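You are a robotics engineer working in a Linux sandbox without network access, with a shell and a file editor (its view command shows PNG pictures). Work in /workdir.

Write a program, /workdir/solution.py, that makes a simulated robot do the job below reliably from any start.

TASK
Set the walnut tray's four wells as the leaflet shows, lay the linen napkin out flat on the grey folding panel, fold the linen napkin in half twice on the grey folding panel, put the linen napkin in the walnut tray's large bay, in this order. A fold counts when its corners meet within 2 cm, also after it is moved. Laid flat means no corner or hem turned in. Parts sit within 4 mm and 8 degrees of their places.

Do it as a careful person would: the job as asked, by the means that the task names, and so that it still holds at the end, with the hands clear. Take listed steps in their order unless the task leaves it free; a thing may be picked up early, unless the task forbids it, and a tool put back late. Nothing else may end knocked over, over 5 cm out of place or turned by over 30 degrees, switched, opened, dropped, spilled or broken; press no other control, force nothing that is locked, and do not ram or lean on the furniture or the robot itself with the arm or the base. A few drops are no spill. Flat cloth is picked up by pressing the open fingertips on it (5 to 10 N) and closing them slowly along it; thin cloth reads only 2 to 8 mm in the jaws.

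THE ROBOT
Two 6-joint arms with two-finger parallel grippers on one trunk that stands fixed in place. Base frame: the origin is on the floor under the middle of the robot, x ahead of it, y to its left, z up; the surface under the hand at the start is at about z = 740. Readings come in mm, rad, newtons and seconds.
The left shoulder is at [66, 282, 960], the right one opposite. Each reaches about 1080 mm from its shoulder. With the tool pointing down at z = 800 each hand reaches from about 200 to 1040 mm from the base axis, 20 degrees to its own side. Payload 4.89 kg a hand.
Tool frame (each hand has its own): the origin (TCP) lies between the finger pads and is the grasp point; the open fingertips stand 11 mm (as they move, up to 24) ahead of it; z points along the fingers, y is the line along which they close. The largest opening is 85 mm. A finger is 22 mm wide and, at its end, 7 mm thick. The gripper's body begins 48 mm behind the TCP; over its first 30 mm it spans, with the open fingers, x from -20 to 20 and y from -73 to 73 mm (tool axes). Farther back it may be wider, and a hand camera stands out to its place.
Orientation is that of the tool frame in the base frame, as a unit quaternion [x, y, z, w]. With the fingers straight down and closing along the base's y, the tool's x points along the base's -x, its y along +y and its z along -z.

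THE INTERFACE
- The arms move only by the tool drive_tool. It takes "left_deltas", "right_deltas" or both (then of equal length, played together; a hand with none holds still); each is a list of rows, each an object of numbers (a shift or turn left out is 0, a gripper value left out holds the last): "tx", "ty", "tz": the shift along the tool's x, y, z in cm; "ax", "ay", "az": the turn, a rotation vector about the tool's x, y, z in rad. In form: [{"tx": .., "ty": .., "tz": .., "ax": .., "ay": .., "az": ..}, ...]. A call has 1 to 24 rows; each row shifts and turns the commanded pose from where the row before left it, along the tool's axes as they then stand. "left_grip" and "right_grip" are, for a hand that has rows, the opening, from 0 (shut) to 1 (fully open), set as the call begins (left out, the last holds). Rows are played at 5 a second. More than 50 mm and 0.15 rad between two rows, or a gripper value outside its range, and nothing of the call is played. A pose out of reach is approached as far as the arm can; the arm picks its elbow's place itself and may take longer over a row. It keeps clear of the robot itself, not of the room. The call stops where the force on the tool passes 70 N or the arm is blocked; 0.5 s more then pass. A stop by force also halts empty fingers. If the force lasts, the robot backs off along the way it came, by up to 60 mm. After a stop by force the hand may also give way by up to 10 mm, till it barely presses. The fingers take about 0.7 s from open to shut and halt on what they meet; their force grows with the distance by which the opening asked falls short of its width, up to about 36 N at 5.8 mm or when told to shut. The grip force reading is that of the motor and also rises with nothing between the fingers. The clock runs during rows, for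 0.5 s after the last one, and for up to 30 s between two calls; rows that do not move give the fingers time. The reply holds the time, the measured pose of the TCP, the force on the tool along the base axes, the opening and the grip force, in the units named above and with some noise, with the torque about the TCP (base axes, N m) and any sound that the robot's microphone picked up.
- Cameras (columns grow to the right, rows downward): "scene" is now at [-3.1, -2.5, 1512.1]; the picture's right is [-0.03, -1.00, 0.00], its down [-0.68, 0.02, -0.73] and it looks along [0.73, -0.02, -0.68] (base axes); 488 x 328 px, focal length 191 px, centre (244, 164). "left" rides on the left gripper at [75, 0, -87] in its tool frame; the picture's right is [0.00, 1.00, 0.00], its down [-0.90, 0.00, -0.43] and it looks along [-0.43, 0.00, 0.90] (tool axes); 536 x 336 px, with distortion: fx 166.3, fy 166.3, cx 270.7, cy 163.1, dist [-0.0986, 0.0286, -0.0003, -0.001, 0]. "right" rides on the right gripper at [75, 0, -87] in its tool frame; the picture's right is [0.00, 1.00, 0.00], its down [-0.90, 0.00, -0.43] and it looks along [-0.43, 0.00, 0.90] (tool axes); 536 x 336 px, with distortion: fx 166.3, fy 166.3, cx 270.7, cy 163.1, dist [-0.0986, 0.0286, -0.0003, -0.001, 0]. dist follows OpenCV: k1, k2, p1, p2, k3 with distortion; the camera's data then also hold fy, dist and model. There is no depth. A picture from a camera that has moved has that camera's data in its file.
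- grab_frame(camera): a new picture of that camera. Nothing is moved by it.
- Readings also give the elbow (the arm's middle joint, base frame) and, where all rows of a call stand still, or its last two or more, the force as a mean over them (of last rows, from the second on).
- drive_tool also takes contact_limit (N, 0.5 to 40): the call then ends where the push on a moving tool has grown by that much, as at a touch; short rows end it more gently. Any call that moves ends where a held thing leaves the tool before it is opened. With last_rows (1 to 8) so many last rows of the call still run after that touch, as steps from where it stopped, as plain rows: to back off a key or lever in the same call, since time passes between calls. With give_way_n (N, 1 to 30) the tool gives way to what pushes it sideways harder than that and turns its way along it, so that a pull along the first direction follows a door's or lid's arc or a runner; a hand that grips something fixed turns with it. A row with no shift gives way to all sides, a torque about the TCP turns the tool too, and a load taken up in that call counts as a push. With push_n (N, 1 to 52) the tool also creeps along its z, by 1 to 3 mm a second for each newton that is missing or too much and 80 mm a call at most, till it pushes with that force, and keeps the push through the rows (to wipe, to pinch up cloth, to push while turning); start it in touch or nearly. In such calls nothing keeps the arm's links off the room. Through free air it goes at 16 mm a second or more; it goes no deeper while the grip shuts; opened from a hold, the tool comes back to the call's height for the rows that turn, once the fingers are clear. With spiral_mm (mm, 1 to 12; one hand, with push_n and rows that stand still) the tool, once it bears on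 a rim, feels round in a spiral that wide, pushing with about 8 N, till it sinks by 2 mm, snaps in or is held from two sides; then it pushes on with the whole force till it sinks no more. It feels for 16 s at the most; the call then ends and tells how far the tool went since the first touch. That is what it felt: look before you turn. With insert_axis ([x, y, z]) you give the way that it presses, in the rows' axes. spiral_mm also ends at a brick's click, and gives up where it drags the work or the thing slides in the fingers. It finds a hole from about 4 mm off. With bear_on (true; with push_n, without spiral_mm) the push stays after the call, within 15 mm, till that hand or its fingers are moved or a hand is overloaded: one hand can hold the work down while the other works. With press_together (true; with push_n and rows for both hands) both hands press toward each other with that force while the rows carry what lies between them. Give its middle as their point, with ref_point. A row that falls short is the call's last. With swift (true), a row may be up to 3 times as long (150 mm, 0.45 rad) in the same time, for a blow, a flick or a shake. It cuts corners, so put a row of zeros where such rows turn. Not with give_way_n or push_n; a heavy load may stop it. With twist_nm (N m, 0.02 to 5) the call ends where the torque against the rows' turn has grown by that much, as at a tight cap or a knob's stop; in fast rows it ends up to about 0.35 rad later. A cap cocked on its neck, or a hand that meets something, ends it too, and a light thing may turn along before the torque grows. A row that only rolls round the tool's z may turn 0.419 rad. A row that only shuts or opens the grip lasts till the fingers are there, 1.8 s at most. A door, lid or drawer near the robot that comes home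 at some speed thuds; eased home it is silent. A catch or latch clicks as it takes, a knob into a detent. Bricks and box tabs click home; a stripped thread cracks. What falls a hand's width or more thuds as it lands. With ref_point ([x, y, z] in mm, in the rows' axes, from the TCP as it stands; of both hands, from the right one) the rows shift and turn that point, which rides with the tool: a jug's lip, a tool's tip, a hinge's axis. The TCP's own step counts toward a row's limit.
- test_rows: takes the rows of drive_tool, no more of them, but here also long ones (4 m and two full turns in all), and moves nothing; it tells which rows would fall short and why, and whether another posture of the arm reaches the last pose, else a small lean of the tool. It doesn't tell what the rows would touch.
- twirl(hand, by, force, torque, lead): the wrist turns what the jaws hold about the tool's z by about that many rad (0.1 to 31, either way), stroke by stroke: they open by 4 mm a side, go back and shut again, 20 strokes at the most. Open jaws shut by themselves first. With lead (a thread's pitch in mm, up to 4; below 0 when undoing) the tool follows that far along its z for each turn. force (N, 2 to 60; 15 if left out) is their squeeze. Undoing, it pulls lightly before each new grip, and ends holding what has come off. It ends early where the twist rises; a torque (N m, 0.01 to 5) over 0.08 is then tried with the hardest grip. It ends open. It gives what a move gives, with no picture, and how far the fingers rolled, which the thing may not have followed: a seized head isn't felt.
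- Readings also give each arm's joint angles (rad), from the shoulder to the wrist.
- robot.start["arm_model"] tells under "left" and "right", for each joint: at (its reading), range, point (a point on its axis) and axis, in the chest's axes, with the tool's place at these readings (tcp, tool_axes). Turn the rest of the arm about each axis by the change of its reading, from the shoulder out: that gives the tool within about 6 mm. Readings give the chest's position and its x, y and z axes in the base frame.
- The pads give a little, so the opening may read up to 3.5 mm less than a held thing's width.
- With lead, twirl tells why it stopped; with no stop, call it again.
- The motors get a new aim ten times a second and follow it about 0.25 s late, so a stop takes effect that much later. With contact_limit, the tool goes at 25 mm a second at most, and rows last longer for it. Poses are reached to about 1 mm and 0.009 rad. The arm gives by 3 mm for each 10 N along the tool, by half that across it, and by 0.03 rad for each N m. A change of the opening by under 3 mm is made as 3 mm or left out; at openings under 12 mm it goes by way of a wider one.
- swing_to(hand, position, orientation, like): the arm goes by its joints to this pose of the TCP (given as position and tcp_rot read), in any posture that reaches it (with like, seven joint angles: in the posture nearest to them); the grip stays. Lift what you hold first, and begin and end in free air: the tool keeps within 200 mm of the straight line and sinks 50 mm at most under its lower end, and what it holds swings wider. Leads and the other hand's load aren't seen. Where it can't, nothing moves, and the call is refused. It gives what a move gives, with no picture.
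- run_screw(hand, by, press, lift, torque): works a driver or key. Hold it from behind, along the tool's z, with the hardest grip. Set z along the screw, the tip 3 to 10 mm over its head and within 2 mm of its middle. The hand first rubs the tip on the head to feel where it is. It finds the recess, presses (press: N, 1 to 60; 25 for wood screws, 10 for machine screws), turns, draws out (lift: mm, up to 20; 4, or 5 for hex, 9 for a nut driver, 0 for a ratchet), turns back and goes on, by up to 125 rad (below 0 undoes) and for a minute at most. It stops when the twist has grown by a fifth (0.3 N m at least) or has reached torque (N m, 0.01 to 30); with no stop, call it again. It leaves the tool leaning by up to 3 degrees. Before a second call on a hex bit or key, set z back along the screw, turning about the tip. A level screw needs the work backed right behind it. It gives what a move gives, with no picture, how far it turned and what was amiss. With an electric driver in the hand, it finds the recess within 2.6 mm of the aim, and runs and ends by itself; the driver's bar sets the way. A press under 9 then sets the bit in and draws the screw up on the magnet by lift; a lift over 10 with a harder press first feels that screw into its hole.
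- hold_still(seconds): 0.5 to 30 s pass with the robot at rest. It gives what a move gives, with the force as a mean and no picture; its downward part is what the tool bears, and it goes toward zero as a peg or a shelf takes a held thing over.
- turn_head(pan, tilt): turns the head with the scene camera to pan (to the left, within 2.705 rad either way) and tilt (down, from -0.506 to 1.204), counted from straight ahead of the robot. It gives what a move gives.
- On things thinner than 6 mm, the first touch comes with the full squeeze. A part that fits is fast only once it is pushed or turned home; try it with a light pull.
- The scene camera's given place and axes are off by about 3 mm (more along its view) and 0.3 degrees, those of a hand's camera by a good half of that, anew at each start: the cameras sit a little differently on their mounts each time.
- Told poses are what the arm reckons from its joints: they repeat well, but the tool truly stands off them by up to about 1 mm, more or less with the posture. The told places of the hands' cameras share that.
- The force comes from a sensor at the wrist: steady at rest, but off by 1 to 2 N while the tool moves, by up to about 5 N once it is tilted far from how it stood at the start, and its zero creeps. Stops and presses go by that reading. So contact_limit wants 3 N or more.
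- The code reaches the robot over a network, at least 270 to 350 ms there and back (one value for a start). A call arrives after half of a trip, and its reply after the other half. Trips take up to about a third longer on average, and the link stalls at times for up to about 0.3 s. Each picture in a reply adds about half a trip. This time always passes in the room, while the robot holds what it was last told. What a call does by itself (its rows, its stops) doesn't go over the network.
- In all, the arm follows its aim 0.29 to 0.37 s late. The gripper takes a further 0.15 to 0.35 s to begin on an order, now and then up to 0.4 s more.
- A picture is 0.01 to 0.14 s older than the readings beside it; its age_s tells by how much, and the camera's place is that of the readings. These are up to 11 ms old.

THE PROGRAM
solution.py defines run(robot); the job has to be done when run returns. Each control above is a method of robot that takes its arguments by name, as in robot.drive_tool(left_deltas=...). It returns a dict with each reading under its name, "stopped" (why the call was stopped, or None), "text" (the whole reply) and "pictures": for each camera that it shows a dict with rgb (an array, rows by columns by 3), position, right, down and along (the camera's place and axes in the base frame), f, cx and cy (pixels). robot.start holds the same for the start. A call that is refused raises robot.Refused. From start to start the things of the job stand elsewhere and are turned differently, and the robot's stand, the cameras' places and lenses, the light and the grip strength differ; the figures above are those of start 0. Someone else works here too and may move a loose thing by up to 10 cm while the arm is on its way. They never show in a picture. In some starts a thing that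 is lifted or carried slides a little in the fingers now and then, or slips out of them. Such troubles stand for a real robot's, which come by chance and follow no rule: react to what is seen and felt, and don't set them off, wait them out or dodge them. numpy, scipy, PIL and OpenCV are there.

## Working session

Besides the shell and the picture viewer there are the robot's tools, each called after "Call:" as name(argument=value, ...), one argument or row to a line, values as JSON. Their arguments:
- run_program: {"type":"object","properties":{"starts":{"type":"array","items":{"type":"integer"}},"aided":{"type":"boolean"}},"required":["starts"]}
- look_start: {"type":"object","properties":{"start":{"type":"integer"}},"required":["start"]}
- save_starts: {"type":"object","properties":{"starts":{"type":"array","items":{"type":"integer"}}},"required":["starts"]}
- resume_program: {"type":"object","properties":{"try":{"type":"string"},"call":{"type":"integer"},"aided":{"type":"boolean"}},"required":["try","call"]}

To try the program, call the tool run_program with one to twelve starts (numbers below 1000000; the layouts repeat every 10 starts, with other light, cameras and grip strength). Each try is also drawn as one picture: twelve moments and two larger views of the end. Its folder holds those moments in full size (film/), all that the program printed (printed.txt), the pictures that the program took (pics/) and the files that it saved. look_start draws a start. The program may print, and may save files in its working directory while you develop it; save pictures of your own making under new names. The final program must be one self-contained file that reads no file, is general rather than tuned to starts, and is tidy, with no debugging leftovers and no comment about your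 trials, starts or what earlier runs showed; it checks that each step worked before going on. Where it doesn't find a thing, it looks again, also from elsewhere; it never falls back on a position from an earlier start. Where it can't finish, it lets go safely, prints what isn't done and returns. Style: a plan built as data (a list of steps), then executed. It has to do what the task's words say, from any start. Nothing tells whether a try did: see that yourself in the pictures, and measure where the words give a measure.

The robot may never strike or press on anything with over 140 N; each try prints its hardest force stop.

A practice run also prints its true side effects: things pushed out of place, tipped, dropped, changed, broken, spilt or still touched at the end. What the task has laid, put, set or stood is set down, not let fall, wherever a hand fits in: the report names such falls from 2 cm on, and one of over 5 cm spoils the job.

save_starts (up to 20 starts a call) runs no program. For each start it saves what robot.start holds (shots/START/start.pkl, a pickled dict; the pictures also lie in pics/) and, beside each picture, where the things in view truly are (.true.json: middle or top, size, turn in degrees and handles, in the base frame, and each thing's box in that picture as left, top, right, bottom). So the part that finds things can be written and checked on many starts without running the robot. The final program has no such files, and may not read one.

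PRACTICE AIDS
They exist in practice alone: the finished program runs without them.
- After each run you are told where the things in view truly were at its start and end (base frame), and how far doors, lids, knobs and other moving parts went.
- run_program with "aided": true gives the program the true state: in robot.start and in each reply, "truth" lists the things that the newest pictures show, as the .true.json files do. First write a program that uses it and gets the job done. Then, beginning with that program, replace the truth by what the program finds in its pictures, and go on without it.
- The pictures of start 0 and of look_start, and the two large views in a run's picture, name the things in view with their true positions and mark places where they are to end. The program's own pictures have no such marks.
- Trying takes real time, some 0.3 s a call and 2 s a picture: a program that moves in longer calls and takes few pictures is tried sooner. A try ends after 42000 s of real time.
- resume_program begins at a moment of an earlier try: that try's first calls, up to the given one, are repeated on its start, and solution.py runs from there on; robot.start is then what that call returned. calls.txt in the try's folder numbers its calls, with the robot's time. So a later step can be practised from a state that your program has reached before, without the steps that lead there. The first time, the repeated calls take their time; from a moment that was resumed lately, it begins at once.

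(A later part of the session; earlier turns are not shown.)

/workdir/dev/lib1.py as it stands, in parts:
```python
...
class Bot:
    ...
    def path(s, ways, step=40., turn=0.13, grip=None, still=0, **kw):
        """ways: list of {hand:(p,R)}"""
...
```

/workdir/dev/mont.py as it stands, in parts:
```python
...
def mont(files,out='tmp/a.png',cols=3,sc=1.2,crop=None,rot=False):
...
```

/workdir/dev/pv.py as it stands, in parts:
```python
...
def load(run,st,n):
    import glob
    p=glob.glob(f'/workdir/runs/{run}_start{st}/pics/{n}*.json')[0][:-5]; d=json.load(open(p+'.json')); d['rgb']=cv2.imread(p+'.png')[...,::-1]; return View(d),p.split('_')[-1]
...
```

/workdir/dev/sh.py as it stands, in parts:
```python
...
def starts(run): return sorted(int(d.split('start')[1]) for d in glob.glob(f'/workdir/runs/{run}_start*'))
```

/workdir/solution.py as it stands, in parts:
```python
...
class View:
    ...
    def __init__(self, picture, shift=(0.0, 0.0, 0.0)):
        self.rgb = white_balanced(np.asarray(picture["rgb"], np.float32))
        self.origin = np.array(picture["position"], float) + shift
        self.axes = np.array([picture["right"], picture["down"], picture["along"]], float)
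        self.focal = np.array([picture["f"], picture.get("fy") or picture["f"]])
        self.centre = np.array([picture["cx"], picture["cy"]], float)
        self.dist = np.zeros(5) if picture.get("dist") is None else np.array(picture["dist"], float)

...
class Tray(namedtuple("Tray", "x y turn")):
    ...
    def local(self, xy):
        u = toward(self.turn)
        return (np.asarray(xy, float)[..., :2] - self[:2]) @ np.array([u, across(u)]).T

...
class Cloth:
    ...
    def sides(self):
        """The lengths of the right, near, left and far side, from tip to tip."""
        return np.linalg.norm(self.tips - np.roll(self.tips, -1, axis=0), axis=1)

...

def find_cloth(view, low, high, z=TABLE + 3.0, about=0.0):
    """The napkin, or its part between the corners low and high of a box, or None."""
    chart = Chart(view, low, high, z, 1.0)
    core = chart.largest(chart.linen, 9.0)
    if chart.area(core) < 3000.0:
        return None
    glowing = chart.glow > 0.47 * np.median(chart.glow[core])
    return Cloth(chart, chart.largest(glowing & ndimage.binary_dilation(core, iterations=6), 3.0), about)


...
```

Call:
run_program(
  starts=[786,787,788,789,790,791,792,793,794,795,796,797],
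)

```text
start 786: the program ran to its end; ended at 762 s after 389 calls; force stops 0; side effects: none; picture: runs/063_start786/film.png
truly, at the start (base frame, mm): walnut tray middle [848.0, -434.0, 748.0], turned -95.0 degrees; espresso tumbler middle [689.0, 170.0, 773.0], turned -63.0 degrees; mousse glass middle [649.0, 73.0, 771.0], turned -56.0 degrees; fluted cake middle [645.0, 261.0, 760.0], turned 33.0 degrees; pistachio macaron middle [768.0, 23.0, 756.0], turned 18.0 degrees; raspberry macaron middle [715.0, 279.0, 751.0], turned 82.0 degrees; linen napkin middle [1011.0, 180.0, 751.0], its own corners [[1025.0, 38.0, 741.0], [896.0, 54.0, 742.0], [937.0, 335.0, 741.0], [1088.0, 306.0, 742.0]], 47% lying open; grey folding panel top [830.0, -200.0, 740.0], turned 0.0 degrees; walnut tray's large bay top [886.0, -438.0, 747.0], turned -95.0 degrees; slate platter middle [723.0, 110.0, 742.0], turned -89.0 degrees
truly, at the end (base frame, mm): walnut tray middle [846.0, -434.0, 748.0], turned -95.0 degrees; espresso tumbler middle [735.0, -332.0, 775.0], turned -63.0 degrees; mousse glass middle [730.0, -395.0, 773.0], turned -55.0 degrees; fluted cake middle [725.0, -457.0, 767.0], turned 34.0 degrees; pistachio macaron middle [721.0, -518.0, 758.0], turned 18.0 degrees; raspberry macaron middle [720.0, -518.0, 781.0], turned 83.0 degrees; linen napkin middle [887.0, -441.0, 750.0], its own corners [[806.0, -513.0, 752.0], [808.0, -508.0, 754.0], [807.0, -504.0, 753.0], [809.0, -514.0, 748.0]], 26% lying open; grey folding panel top [830.0, -200.0, 740.0], turned 0.0 degrees; walnut tray's large bay top [883.0, -437.0, 747.0], turned -95.0 degrees; slate platter middle [734.0, 119.0, 742.0], turned -94.0 degrees
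All steps are done.

start 787: the program ran to its end; ended at 856 s after 459 calls; force stops 0; side effects: none; picture: runs/063_start787/film.png
truly, at the start (base frame, mm): walnut tray middle [810.0, -435.0, 748.0], turned -41.0 degrees; espresso tumbler middle [857.0, 275.0, 768.0], turned -41.0 degrees; mousse glass middle [633.0, 32.0, 769.0], turned 148.0 degrees; fluted cake middle [757.0, 32.0, 765.0], turned 88.0 degrees; pistachio macaron middle [604.0, 108.0, 754.0], turned -10.0 degrees; raspberry macaron middle [753.0, 128.0, 756.0], turned 7.0 degrees; linen napkin middle [999.0, 136.0, 748.0], its own corners [[973.0, 1.0, 741.0], [862.0, 36.0, 742.0], [950.0, 297.0, 741.0], [1085.0, 242.0, 741.0]], 48% lying open; grey folding panel top [830.0, -200.0, 740.0], turned 0.0 degrees; walnut tray's large bay top [835.0, -406.0, 747.0], turned -41.0 degrees; slate platter middle [716.0, 140.0, 742.0], turned -94.0 degrees
truly, at the end (base frame, mm): walnut tray middle [813.0, -439.0, 748.0], turned -40.0 degrees; espresso tumbler middle [664.0, -468.0, 775.0], turned -40.0 degrees; mousse glass middle [714.0, -510.0, 773.0], turned 151.0 degrees; fluted cake middle [761.0, -550.0, 767.0], turned 64.0 degrees; pistachio macaron middle [808.0, -589.0, 758.0], turned -6.0 degrees; raspberry macaron middle [807.0, -589.0, 781.0], turned 9.0 degrees; linen napkin middle [838.0, -409.0, 750.0], its own corners [[852.0, -518.0, 749.0], [845.0, -510.0, 755.0], [846.0, -510.0, 755.0], [854.0, -515.0, 748.0]], 26% lying open; grey folding panel top [830.0, -200.0, 740.0], turned 0.0 degrees; walnut tray's large bay top [837.0, -410.0, 747.0], turned -40.0 degrees; slate platter middle [716.0, 140.0, 742.0], turned -94.0 degrees
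All steps are done.

start 788: the program ran to its end; ended at 776 s after 403 calls; force stops 0; side effects: none; picture: runs/063_start788/film.png
truly, at the start (base frame, mm): walnut tray middle [816.0, -458.0, 748.0], turned 109.0 degrees; espresso tumbler middle [789.0, 337.0, 773.0], turned -90.0 degrees; mousse glass middle [599.0, 54.0, 766.0], turned 38.0 degrees; fluted cake middle [695.0, 462.0, 760.0], turned 17.0 degrees; pistachio macaron middle [692.0, 348.0, 756.0], turned -86.0 degrees; raspberry macaron middle [627.0, 279.0, 755.0], turned 132.0 degrees; linen napkin middle [982.0, 348.0, 749.0], its own corners [[939.0, 210.0, 741.0], [831.0, 276.0, 741.0], [968.0, 517.0, 741.0], [1094.0, 436.0, 741.0]], 48% lying open; grey folding panel top [830.0, -50.0, 740.0], turned 0.0 degrees; walnut tray's large bay top [780.0, -470.0, 747.0], turned 109.0 degrees; slate platter middle [730.0, 272.0, 742.0], turned -90.0 degrees
truly, at the end (base frame, mm): walnut tray middle [816.0, -458.0, 748.0], turned 109.0 degrees; espresso tumbler middle [959.0, -507.0, 775.0], turned -91.0 degrees; mousse glass middle [937.0, -449.0, 773.0], turned 38.0 degrees; fluted cake middle [918.0, -390.0, 767.0], turned 15.0 degrees; pistachio macaron middle [899.0, -331.0, 758.0], turned -85.0 degrees; raspberry macaron middle [899.0, -333.0, 781.0], turned 134.0 degrees; linen napkin middle [768.0, -475.0, 750.0], its own corners [[722.0, -573.0, 749.0], [724.0, -570.0, 756.0], [724.0, -566.0, 755.0], [726.0, -574.0, 749.0]], 26% lying open; grey folding panel top [830.0, -50.0, 740.0], turned 0.0 degrees; walnut tray's large bay top [780.0, -470.0, 747.0], turned 109.0 degrees; slate platter middle [744.0, 272.0, 742.0], turned -90.0 degrees
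All steps are done.

start 789: the program ran to its end; ended at 768 s after 408 calls; force stops 0; side effects: none; picture: runs/063_start789/film.png
truly, at the start (base frame, mm): walnut tray middle [842.0, -484.0, 748.0], turned 113.0 degrees; espresso tumbler middle [660.0, 376.0, 772.0], turned 55.0 degrees; mousse glass middle [790.0, 420.0, 766.0], turned -88.0 degrees; fluted cake middle [619.0, 277.0, 764.0], turned -73.0 degrees; pistachio macaron middle [748.0, 249.0, 756.0], turned -48.0 degrees; raspberry macaron middle [638.0, 191.0, 756.0], turned 59.0 degrees; linen napkin middle [1016.0, 359.0, 750.0], its own corners [[1024.0, 215.0, 741.0], [899.0, 247.0, 741.0], [954.0, 509.0, 768.0], [1092.0, 484.0, 741.0]], 43% lying open; grey folding panel top [830.0, -50.0, 740.0], turned 0.0 degrees; walnut tray's large bay top [807.0, -499.0, 747.0], turned 113.0 degrees; slate platter middle [728.0, 264.0, 742.0], turned -92.0 degrees
truly, at the end (base frame, mm): walnut tray middle [842.0, -484.0, 748.0], turned 113.0 degrees; espresso tumbler middle [987.0, -525.0, 775.0], turned 51.0 degrees; mousse glass middle [963.0, -465.0, 773.0], turned -88.0 degrees; fluted cake middle [938.0, -408.0, 767.0], turned -75.0 degrees; pistachio macaron middle [915.0, -351.0, 758.0], turned -49.0 degrees; raspberry macaron middle [914.0, -352.0, 781.0], turned 59.0 degrees; linen napkin middle [795.0, -503.0, 750.0], its own corners [[756.0, -604.0, 756.0], [755.0, -598.0, 757.0], [756.0, -598.0, 757.0], [759.0, -602.0, 750.0]], 26% lying open; grey folding panel top [830.0, -50.0, 740.0], turned 0.0 degrees; walnut tray's large bay top [807.0, -499.0, 747.0], turned 113.0 degrees; slate platter middle [739.0, 272.0, 742.0], turned -97.0 degrees
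All steps are done.

start 790: the program ran to its end; ended at 815 s after 434 calls; force stops 0; side effects: none; picture: runs/063_start790/film.png
truly, at the start (base frame, mm): walnut tray middle [814.0, -429.0, 748.0], turned 92.0 degrees; espresso tumbler middle [742.0, 311.0, 773.0], turned -92.0 degrees; mousse glass middle [641.0, 291.0, 771.0], turned -137.0 degrees; fluted cake middle [738.0, 148.0, 765.0], turned -48.0 degrees; pistachio macaron middle [805.0, 165.0, 756.0], turned -179.0 degrees; raspberry macaron middle [764.0, 431.0, 751.0], turned -95.0 degrees; linen napkin middle [1008.0, 349.0, 749.0], its own corners [[986.0, 214.0, 741.0], [872.0, 244.0, 742.0], [1000.0, 499.0, 777.0], [1082.0, 463.0, 741.0]], 45% lying open; grey folding panel top [830.0, -100.0, 740.0], turned 0.0 degrees; walnut tray's large bay top [776.0, -431.0, 747.0], turned 92.0 degrees; slate platter middle [730.0, 215.0, 742.0], turned -90.0 degrees
truly, at the end (base frame, mm): walnut tray middle [814.0, -429.0, 748.0], turned 92.0 degrees; espresso tumbler middle [936.0, -518.0, 775.0], turned -91.0 degrees; mousse glass middle [933.0, -455.0, 773.0], turned -142.0 degrees; fluted cake middle [931.0, -394.0, 767.0], turned -51.0 degrees; pistachio macaron middle [928.0, -332.0, 758.0], turned -178.0 degrees; raspberry macaron middle [929.0, -331.0, 781.0], turned -97.0 degrees; linen napkin middle [764.0, -434.0, 750.0], its own corners [[689.0, -514.0, 751.0], [692.0, -509.0, 754.0], [692.0, -507.0, 755.0], [693.0, -515.0, 748.0]], 26% lying open; grey folding panel top [830.0, -100.0, 740.0], turned 0.0 degrees; walnut tray's large bay top [776.0, -431.0, 747.0], turned 92.0 degrees; slate platter middle [738.0, 223.0, 742.0], turned -95.0 degrees
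All steps are done.

start 791: the program ran to its end; ended at 840 s after 427 calls; force stops 0; side effects: none; picture: runs/063_start791/film.png
truly, at the start (base frame, mm): walnut tray middle [846.0, -443.0, 748.0], turned -48.0 degrees; espresso tumbler middle [787.0, 299.0, 768.0], turned -165.0 degrees; mousse glass middle [602.0, 34.0, 769.0], turned 90.0 degrees; fluted cake middle [635.0, 100.0, 765.0], turned -130.0 degrees; pistachio macaron middle [720.0, 43.0, 756.0], turned -65.0 degrees; raspberry macaron middle [702.0, 174.0, 756.0], turned -157.0 degrees; linen napkin middle [991.0, 209.0, 748.0], its own corners [[961.0, 67.0, 741.0], [845.0, 124.0, 742.0], [969.0, 378.0, 741.0], [1105.0, 307.0, 741.0]], 48% lying open; grey folding panel top [830.0, -200.0, 740.0], turned 0.0 degrees; walnut tray's large bay top [874.0, -417.0, 747.0], turned -48.0 degrees; slate platter middle [718.0, 116.0, 742.0], turned -94.0 degrees
truly, at the end (base frame, mm): walnut tray middle [847.0, -443.0, 748.0], turned -47.0 degrees; espresso tumbler middle [697.0, -456.0, 775.0], turned -163.0 degrees; mousse glass middle [741.0, -502.0, 773.0], turned 89.0 degrees; fluted cake middle [783.0, -548.0, 767.0], turned -129.0 degrees; pistachio macaron middle [825.0, -592.0, 758.0], turned -63.0 degrees; raspberry macaron middle [824.0, -592.0, 781.0], turned -156.0 degrees; linen napkin middle [878.0, -415.0, 750.0], its own corners [[876.0, -522.0, 756.0], [876.0, -516.0, 755.0], [875.0, -514.0, 755.0], [884.0, -522.0, 749.0]], 27% lying open; grey folding panel top [830.0, -200.0, 740.0], turned 0.0 degrees; walnut tray's large bay top [875.0, -417.0, 747.0], turned -47.0 degrees; slate platter middle [726.0, 124.0, 742.0], turned -98.0 degrees
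All steps are done.

start 792: the program ran to its end; ended at 698 s after 351 calls; force stops 0; side effects: none; picture: runs/063_start792/film.png
truly, at the start (base frame, mm): walnut tray middle [864.0, -445.0, 748.0], turned 147.0 degrees; espresso tumbler middle [759.0, 170.0, 773.0], turned -72.0 degrees; mousse glass middle [687.0, 55.0, 771.0], turned -111.0 degrees; fluted cake middle [657.0, 146.0, 765.0], turned 28.0 degrees; pistachio macaron middle [782.0, 32.0, 756.0], turned -172.0 degrees; raspberry macaron middle [762.0, 287.0, 751.0], turned -29.0 degrees; linen napkin middle [960.0, 204.0, 749.0], its own corners [[986.0, 64.0, 741.0], [855.0, 73.0, 743.0], [875.0, 351.0, 741.0], [1062.0, 333.0, 741.0]], 47% lying open; grey folding panel top [830.0, -200.0, 740.0], turned 0.0 degrees; walnut tray's large bay top [844.0, -476.0, 747.0], turned 147.0 degrees; slate platter middle [717.0, 128.0, 742.0], turned -89.0 degrees
truly, at the end (base frame, mm): walnut tray middle [867.0, -444.0, 748.0], turned 147.0 degrees; espresso tumbler middle [1010.0, -398.0, 775.0], turned -72.0 degrees; mousse glass middle [956.0, -363.0, 773.0], turned -112.0 degrees; fluted cake middle [904.0, -328.0, 767.0], turned 27.0 degrees; pistachio macaron middle [854.0, -295.0, 758.0], turned -172.0 degrees; raspberry macaron middle [853.0, -294.0, 781.0], turned -30.0 degrees; linen napkin middle [844.0, -491.0, 751.0], its own corners [[864.0, -597.0, 755.0], [865.0, -591.0, 758.0], [860.0, -588.0, 755.0], [871.0, -594.0, 748.0]], 26% lying open; grey folding panel top [830.0, -200.0, 740.0], turned 0.0 degrees; walnut tray's large bay top [846.0, -476.0, 747.0], turned 147.0 degrees; slate platter middle [732.0, 128.0, 742.0], turned -89.0 degrees
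All steps are done.

start 793: the program ran to its end; ended at 835 s after 459 calls; force stops 0; side effects: none; picture: runs/063_start793/film.png
truly, at the start (base frame, mm): walnut tray middle [772.0, -373.0, 748.0], turned -165.0 degrees; espresso tumbler middle [630.0, 159.0, 773.0], turned -65.0 degrees; mousse glass middle [868.0, 385.0, 766.0], turned -80.0 degrees; fluted cake middle [795.0, 299.0, 765.0], turned -19.0 degrees; pistachio macaron middle [800.0, 197.0, 756.0], turned 2.0 degrees; raspberry macaron middle [770.0, 423.0, 751.0], turned -126.0 degrees; linen napkin middle [999.0, 253.0, 750.0], its own corners [[973.0, 112.0, 741.0], [855.0, 163.0, 742.0], [1002.0, 404.0, 778.0], [1095.0, 357.0, 741.0]], 44% lying open; grey folding panel top [830.0, -100.0, 740.0], turned 0.0 degrees; walnut tray's large bay top [782.0, -410.0, 747.0], turned -165.0 degrees; slate platter middle [715.0, 230.0, 742.0], turned -90.0 degrees
truly, at the end (base frame, mm): walnut tray middle [772.0, -414.0, 748.0], turned -165.0 degrees; espresso tumbler middle [831.0, -276.0, 775.0], turned -64.0 degrees; mousse glass middle [769.0, -291.0, 773.0], turned -79.0 degrees; fluted cake middle [708.0, -307.0, 767.0], turned -19.0 degrees; pistachio macaron middle [650.0, -324.0, 758.0], turned 3.0 degrees; raspberry macaron middle [651.0, -325.0, 781.0], turned -126.0 degrees; linen napkin middle [780.0, -461.0, 750.0], its own corners [[727.0, -557.0, 752.0], [728.0, -547.0, 755.0], [729.0, -548.0, 756.0], [731.0, -557.0, 749.0]], 26% lying open; grey folding panel top [830.0, -100.0, 740.0], turned 0.0 degrees; walnut tray's large bay top [782.0, -450.0, 747.0], turned -165.0 degrees; slate platter middle [729.0, 230.0, 742.0], turned -90.0 degrees
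All steps are done.

start 794: the program ran to its end; ended at 752 s after 392 calls; force stops 0; side effects: none; picture: runs/063_start794/film.png
truly, at the start (base frame, mm): walnut tray middle [831.0, -428.0, 748.0], turned 103.0 degrees; espresso tumbler middle [789.0, 310.0, 773.0], turned 23.0 degrees; mousse glass middle [645.0, 137.0, 771.0], turned 39.0 degrees; fluted cake middle [797.0, 220.0, 765.0], turned 148.0 degrees; pistachio macaron middle [643.0, 223.0, 756.0], turned 111.0 degrees; raspberry macaron middle [724.0, 409.0, 751.0], turned 125.0 degrees; linen napkin middle [983.0, 324.0, 749.0], its own corners [[999.0, 182.0, 741.0], [868.0, 201.0, 742.0], [905.0, 474.0, 741.0], [1053.0, 450.0, 741.0]], 48% lying open; grey folding panel top [830.0, -100.0, 740.0], turned 0.0 degrees; walnut tray's large bay top [794.0, -437.0, 747.0], turned 103.0 degrees; slate platter middle [716.0, 220.0, 742.0], turned -95.0 degrees
truly, at the end (base frame, mm): walnut tray middle [831.0, -428.0, 748.0], turned 103.0 degrees; espresso tumbler middle [966.0, -494.0, 775.0], turned 22.0 degrees; mousse glass middle [952.0, -431.0, 773.0], turned 41.0 degrees; fluted cake middle [939.0, -370.0, 767.0], turned 148.0 degrees; pistachio macaron middle [925.0, -311.0, 758.0], turned 112.0 degrees; raspberry macaron middle [926.0, -310.0, 781.0], turned 124.0 degrees; linen napkin middle [779.0, -442.0, 750.0], its own corners [[723.0, -535.0, 752.0], [725.0, -531.0, 752.0], [724.0, -527.0, 753.0], [728.0, -536.0, 750.0]], 26% lying open; grey folding panel top [830.0, -100.0, 740.0], turned 0.0 degrees; walnut tray's large bay top [794.0, -437.0, 747.0], turned 103.0 degrees; slate platter middle [728.0, 229.0, 742.0], turned -101.0 degrees
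All steps are done.

start 795: the program ran to its end; ended at 715 s after 382 calls; force stops 0; side effects: none; picture: runs/063_start795/film.png
truly, at the start (base frame, mm): walnut tray middle [811.0, -616.0, 748.0], turned 164.0 degrees; espresso tumbler middle [720.0, 334.0, 768.0], turned 173.0 degrees; mousse glass middle [609.0, -87.0, 766.0], turned 150.0 degrees; fluted cake middle [707.0, 234.0, 764.0], turned -36.0 degrees; pistachio macaron middle [858.0, 271.0, 751.0], turned -173.0 degrees; raspberry macaron middle [648.0, 72.0, 756.0], turned 34.0 degrees; linen napkin middle [978.0, 216.0, 748.0], its own corners [[1019.0, 77.0, 741.0], [892.0, 69.0, 742.0], [875.0, 354.0, 741.0], [1034.0, 354.0, 741.0]], 49% lying open; grey folding panel top [830.0, -200.0, 740.0], turned 0.0 degrees; walnut tray's large bay top [800.0, -653.0, 747.0], turned 164.0 degrees; slate platter middle [717.0, 121.0, 742.0], turned -89.0 degrees
truly, at the end (base frame, mm): walnut tray middle [810.0, -616.0, 748.0], turned 164.0 degrees; espresso tumbler middle [932.0, -528.0, 775.0], turned 173.0 degrees; mousse glass middle [870.0, -511.0, 773.0], turned 150.0 degrees; fluted cake middle [811.0, -493.0, 767.0], turned -33.0 degrees; pistachio macaron middle [751.0, -476.0, 758.0], turned -173.0 degrees; raspberry macaron middle [751.0, -476.0, 781.0], turned 34.0 degrees; linen napkin middle [791.0, -663.0, 750.0], its own corners [[697.0, -714.0, 755.0], [701.0, -714.0, 755.0], [702.0, -709.0, 754.0], [700.0, -718.0, 750.0]], 26% lying open; grey folding panel top [830.0, -200.0, 740.0], turned 0.0 degrees; walnut tray's large bay top [800.0, -653.0, 747.0], turned 164.0 degrees; slate platter middle [732.0, 122.0, 742.0], turned -89.0 degrees
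All steps are done.

start 796: the program ran to its end; ended at 762 s after 393 calls; force stops 0; side effects: none; picture: runs/063_start796/film.png
truly, at the start (base frame, mm): walnut tray middle [848.0, -434.0, 748.0], turned -95.0 degrees; espresso tumbler middle [689.0, 170.0, 773.0], turned -63.0 degrees; mousse glass middle [649.0, 73.0, 771.0], turned -56.0 degrees; fluted cake middle [645.0, 261.0, 760.0], turned 33.0 degrees; pistachio macaron middle [768.0, 23.0, 756.0], turned 18.0 degrees; raspberry macaron middle [715.0, 279.0, 751.0], turned 82.0 degrees; linen napkin middle [1011.0, 180.0, 751.0], its own corners [[1025.0, 38.0, 741.0], [896.0, 54.0, 742.0], [937.0, 335.0, 741.0], [1088.0, 306.0, 742.0]], 47% lying open; grey folding panel top [830.0, -200.0, 740.0], turned 0.0 degrees; walnut tray's large bay top [886.0, -438.0, 747.0], turned -95.0 degrees; slate platter middle [723.0, 110.0, 742.0], turned -89.0 degrees
truly, at the end (base frame, mm): walnut tray middle [848.0, -438.0, 748.0], turned -95.0 degrees; espresso tumbler middle [739.0, -336.0, 775.0], turned -63.0 degrees; mousse glass middle [733.0, -400.0, 773.0], turned -55.0 degrees; fluted cake middle [728.0, -462.0, 767.0], turned 33.0 degrees; pistachio macaron middle [723.0, -522.0, 758.0], turned 18.0 degrees; raspberry macaron middle [723.0, -523.0, 781.0], turned 82.0 degrees; linen napkin middle [894.0, -441.0, 750.0], its own corners [[814.0, -513.0, 753.0], [815.0, -507.0, 754.0], [815.0, -505.0, 754.0], [812.0, -513.0, 749.0]], 26% lying open; grey folding panel top [830.0, -200.0, 740.0], turned 0.0 degrees; walnut tray's large bay top [886.0, -441.0, 747.0], turned -95.0 degrees; slate platter middle [738.0, 111.0, 742.0], turned -89.0 degrees
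All steps are done.

start 797: the program ran to its end; ended at 810 s after 441 calls; force stops 0; side effects: none; picture: runs/063_start797/film.png
truly, at the start (base frame, mm): walnut tray middle [810.0, -435.0, 748.0], turned -41.0 degrees; espresso tumbler middle [857.0, 275.0, 768.0], turned -41.0 degrees; mousse glass middle [633.0, 32.0, 769.0], turned 148.0 degrees; fluted cake middle [757.0, 32.0, 765.0], turned 88.0 degrees; pistachio macaron middle [604.0, 108.0, 754.0], turned -10.0 degrees; raspberry macaron middle [753.0, 128.0, 756.0], turned 7.0 degrees; linen napkin middle [999.0, 136.0, 748.0], its own corners [[973.0, 1.0, 741.0], [862.0, 36.0, 742.0], [950.0, 297.0, 741.0], [1085.0, 242.0, 741.0]], 48% lying open; grey folding panel top [830.0, -200.0, 740.0], turned 0.0 degrees; walnut tray's large bay top [835.0, -406.0, 747.0], turned -41.0 degrees; slate platter middle [716.0, 140.0, 742.0], turned -94.0 degrees
truly, at the end (base frame, mm): walnut tray middle [812.0, -436.0, 748.0], turned -40.0 degrees; espresso tumbler middle [665.0, -466.0, 775.0], turned -40.0 degrees; mousse glass middle [715.0, -508.0, 773.0], turned 151.0 degrees; fluted cake middle [762.0, -548.0, 767.0], turned 84.0 degrees; pistachio macaron middle [808.0, -586.0, 758.0], turned -7.0 degrees; raspberry macaron middle [808.0, -586.0, 781.0], turned 8.0 degrees; linen napkin middle [842.0, -402.0, 750.0], its own corners [[852.0, -511.0, 749.0], [848.0, -504.0, 754.0], [845.0, -503.0, 754.0], [857.0, -509.0, 748.0]], 26% lying open; grey folding panel top [830.0, -200.0, 740.0], turned 0.0 degrees; walnut tray's large bay top [836.0, -406.0, 747.0], turned -40.0 degrees; slate platter middle [716.0, 140.0, 742.0], turned -94.0 degrees
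All steps are done.
```

```bash
cd /workdir && cat > dev/t82.py <<'E'
import numpy as np,runpy
T=runpy.run_path('solution.py')['Tray']
D={786:((846,-434,-95),[(735,-332),(730,-395),(725,-457),(721,-518),(720,-518)],[[806,-513,752],[808,-508,754],[807,-504,753],[809,-514,748]]),
787:((813,-439,-40),[(664,-468),(714,-510),(761,-550),(808,-589),(807,-589)],[[852,-518,749],[845,-510,755],[846,-510,755],[854,-515,748]]),
788:((816,-458,109),[(959,-507),(937,-449),(918,-390),(899,-331),(899,-333)],[[722,-573,749],[724,-570,756],[724,-566,755],[726,-574,749]]),
789:((842,-484,113),[(987,-525),(963,-465),(938,-408),(915,-351),(914,-352)],[[756,-604,756],[755,-598,757],[756,-598,757],[759,-602,750]]),
790:((814,-429,92),[(936,-518),(933,-455),(931,-394),(928,-332),(929,-331)],[[689,-514,751],[692,-509,754],[692,-507,755],[693,-515,748]]),
791:((847,-443,-47),[(697,-456),(741,-502),(783,-548),(825,-592),(824,-592)],[[876,-522,756],[876,-516,755],[875,-514,755],[884,-522,749]]),
792:((867,-444,147),[(1010,-398),(956,-363),(904,-328),(854,-295),(853,-294)],[[864,-597,755],[865,-591,758],[860,-588,755],[871,-594,748]]),
793:((772,-414,-165),[(831,-276),(769,-291),(708,-307),(650,-324),(651,-325)],[[727,-557,752],[728,-547,755],[729,-548,756],[731,-557,749]]),
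794:((831,-428,103),[(966,-494),(952,-431),(939,-370),(925,-311),(926,-310)],[[723,-535,752],[725,-531,752],[724,-527,753],[728,-536,750]]),
795:((810,-616,164),[(932,-528),(870,-511),(811,-493),(751,-476),(751,-476)],[[697,-714,755],[701,-714,755],[702,-709,754],[700,-718,750]]),
796:((848,-438,-95),[(739,-336),(733,-400),(728,-462),(723,-522),(723,-523)],[[814,-513,753],[815,-507,754],[815,-505,754],[812,-513,749]]),
797:((812,-436,-40),[(665,-466),(715,-508),(762,-548),(808,-586),(808,-586)],[[852,-511,749],[848,-504,754],[845,-503,754],[857,-509,748]])}
for s,(t,P,K) in D.items():
    t=T(*t);K=np.array(K,float)
    print(s,np.linalg.norm(t.local(np.array(P,float))-T.WELLS[[0,1,2,3,3]],axis=1).round(1),'gap',max(np.linalg.norm(a-b) for a in K for b in K).round(1),'in bay',bool(np.all(abs(t.local(K)-T.BAY_MIDDLE)<T.BAY_HALF)))
E
python3 dev/t82.py
```

```text
786 [2.5 1.5 1.4 1.1 1.4] gap 11.4 in bay True
787 [2.1 1.3 1.4 1.1 2.1] gap 12.4 in bay True
788 [1.9 1.9 1.8 2.4 2.9] gap 10.2 in bay True
789 [0.9 1.5 0.6 1.7 0.4] gap 9.0 in bay True
790 [1.4 1.3 1.7 0.6 1. ] gap 10.7 in bay True
791 [1.3 0.3 1.1 0.5 1. ] gap 13.5 in bay True
792 [1.7 1.9 0.4 1.5 0.7] gap 14.4 in bay True
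793 [1.  2.1 2.9 1.5 0.4] gap 12.0 in bay True
794 [1.4 1.2 0.8 0.8 1.6] gap 10.3 in bay True
795 [0.9 0.3 1.1 2.  2. ] gap 10.0 in bay True
796 [1.4 1.2 1.9 1.1 2.1] gap 9.9 in bay True
797 [0.2 1.  1.3 0.1 0.1] gap 14.7 in bay True
```

View /workdir/runs/063_start793/film.png

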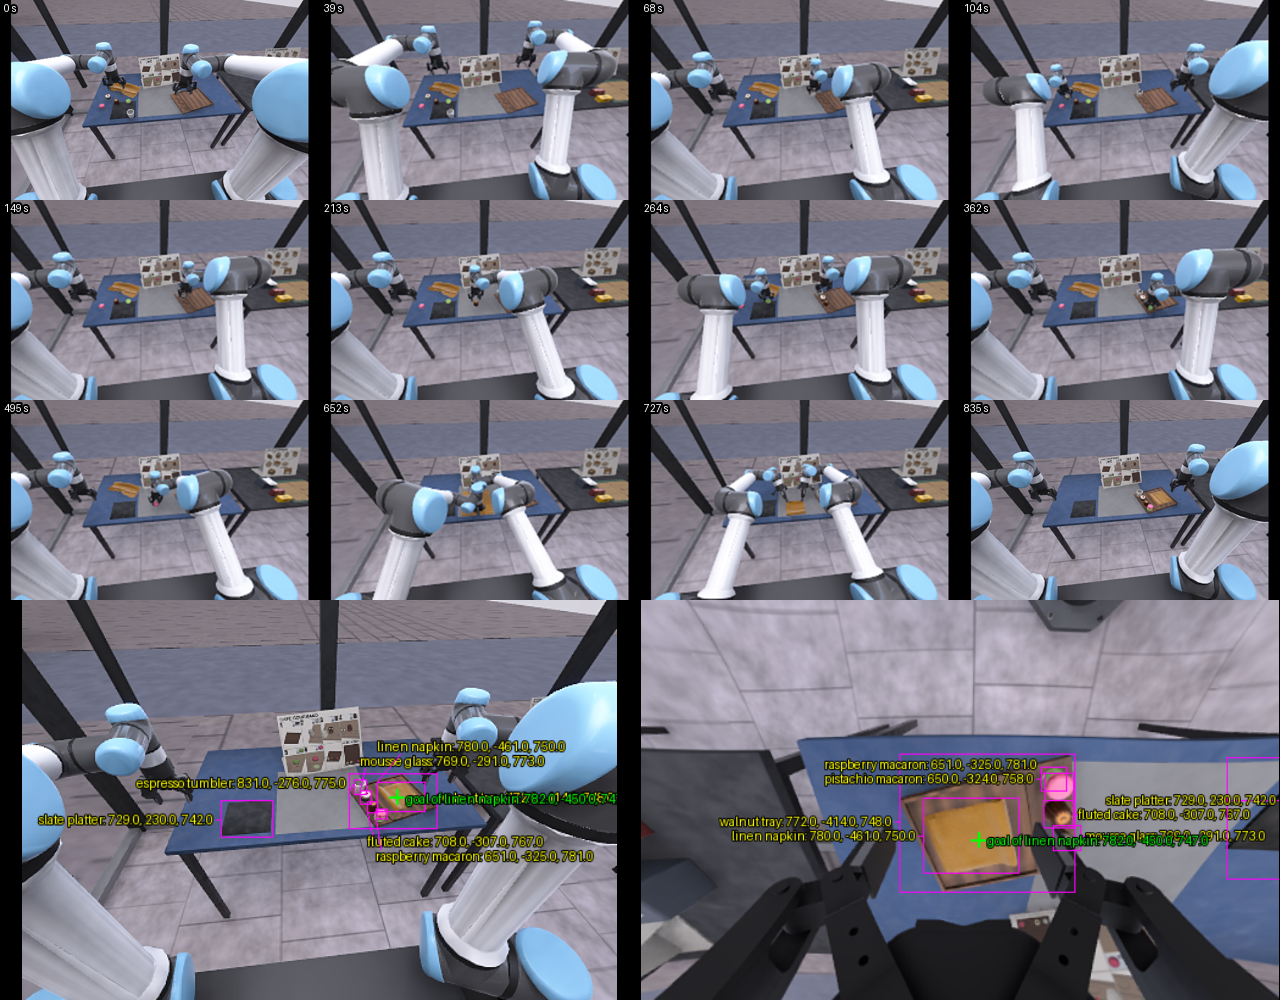

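```bash
cd /workdir && cat > dev/t83.py <<'E'
import sys,glob,json,runpy,numpy as np,cv2
sys.path.insert(0,'dev'); from mont import mont; from sh import starts
G=runpy.run_path('solution.py'); run=sys.argv[1]; ims=[]
for st in starts(run):
    L=[]
    for j in sorted(glob.glob(f'runs/{run}_start{st}/pics/*_right.json')):
        c=json.load(open(j)); c=c.get('camera',c) if isinstance(c.get('camera'),dict) else c
        if abs(c['position'][2]-1110)<6 and not j.endswith('000_right.json'): L.append((j,c))
    out=[]
    for j,c in L[-2:]:
        c['rgb']=cv2.imread(j[:-5]+'.png')[...,::-1]; v=G['View'](c); y=v.origin[1]
        cl=G['find_cloth'](v,(520,y-260),(1060,y+260),743.0); print(st,cl.sides().round(),end=' ')
        X,Y=np.meshgrid(np.arange(940,560,-1.6),np.arange(y+(190 if not out else 110),y-(190 if not out else 110),-1.6),indexing='ij')
        out.append(np.nan_to_num(G['sample'](v,np.stack([X,Y,X*0+742],-1))).clip(0,255).astype(np.uint8)[...,::-1])
    print(); im=np.ascontiguousarray(np.hstack(out)); cv2.putText(im,str(st),(4,16),0,.55,(0,255,0),2); ims.append(im)
mont(ims,cols=3,sc=1.1)
E
python3 dev/t83.py 063
```

```text
786 [305. 312. 304. 301.] 786 [310. 154. 311. 148.] 
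787 [301. 310. 304. 300.] 787 [309. 151. 313. 148.] 
788 [305. 313. 306. 306.] 788 [310. 156. 313. 151.] 
789 [301. 304. 298. 300.] 789 [309. 151. 311. 148.] 
790 [303. 313. 306. 302.] 790 [310. 154. 312. 152.] 
791 [303. 313. 302. 302.] 791 [308. 155. 312. 152.] 
792 [305. 308. 307. 305.] 792 [309. 154. 311. 150.] 
793 [305. 311. 303. 300.] 793 [310. 152. 310. 150.] 
794 [306. 309. 302. 299.] 794 [308. 152. 307. 146.] 
795 [302. 309. 299. 300.] 795 [304. 149. 308. 150.] 
796 [304. 307. 301. 300.] 796 [310. 153. 312. 142.] 
797 [301. 313. 305. 305.] 797 [308. 155. 312. 151.] 
```

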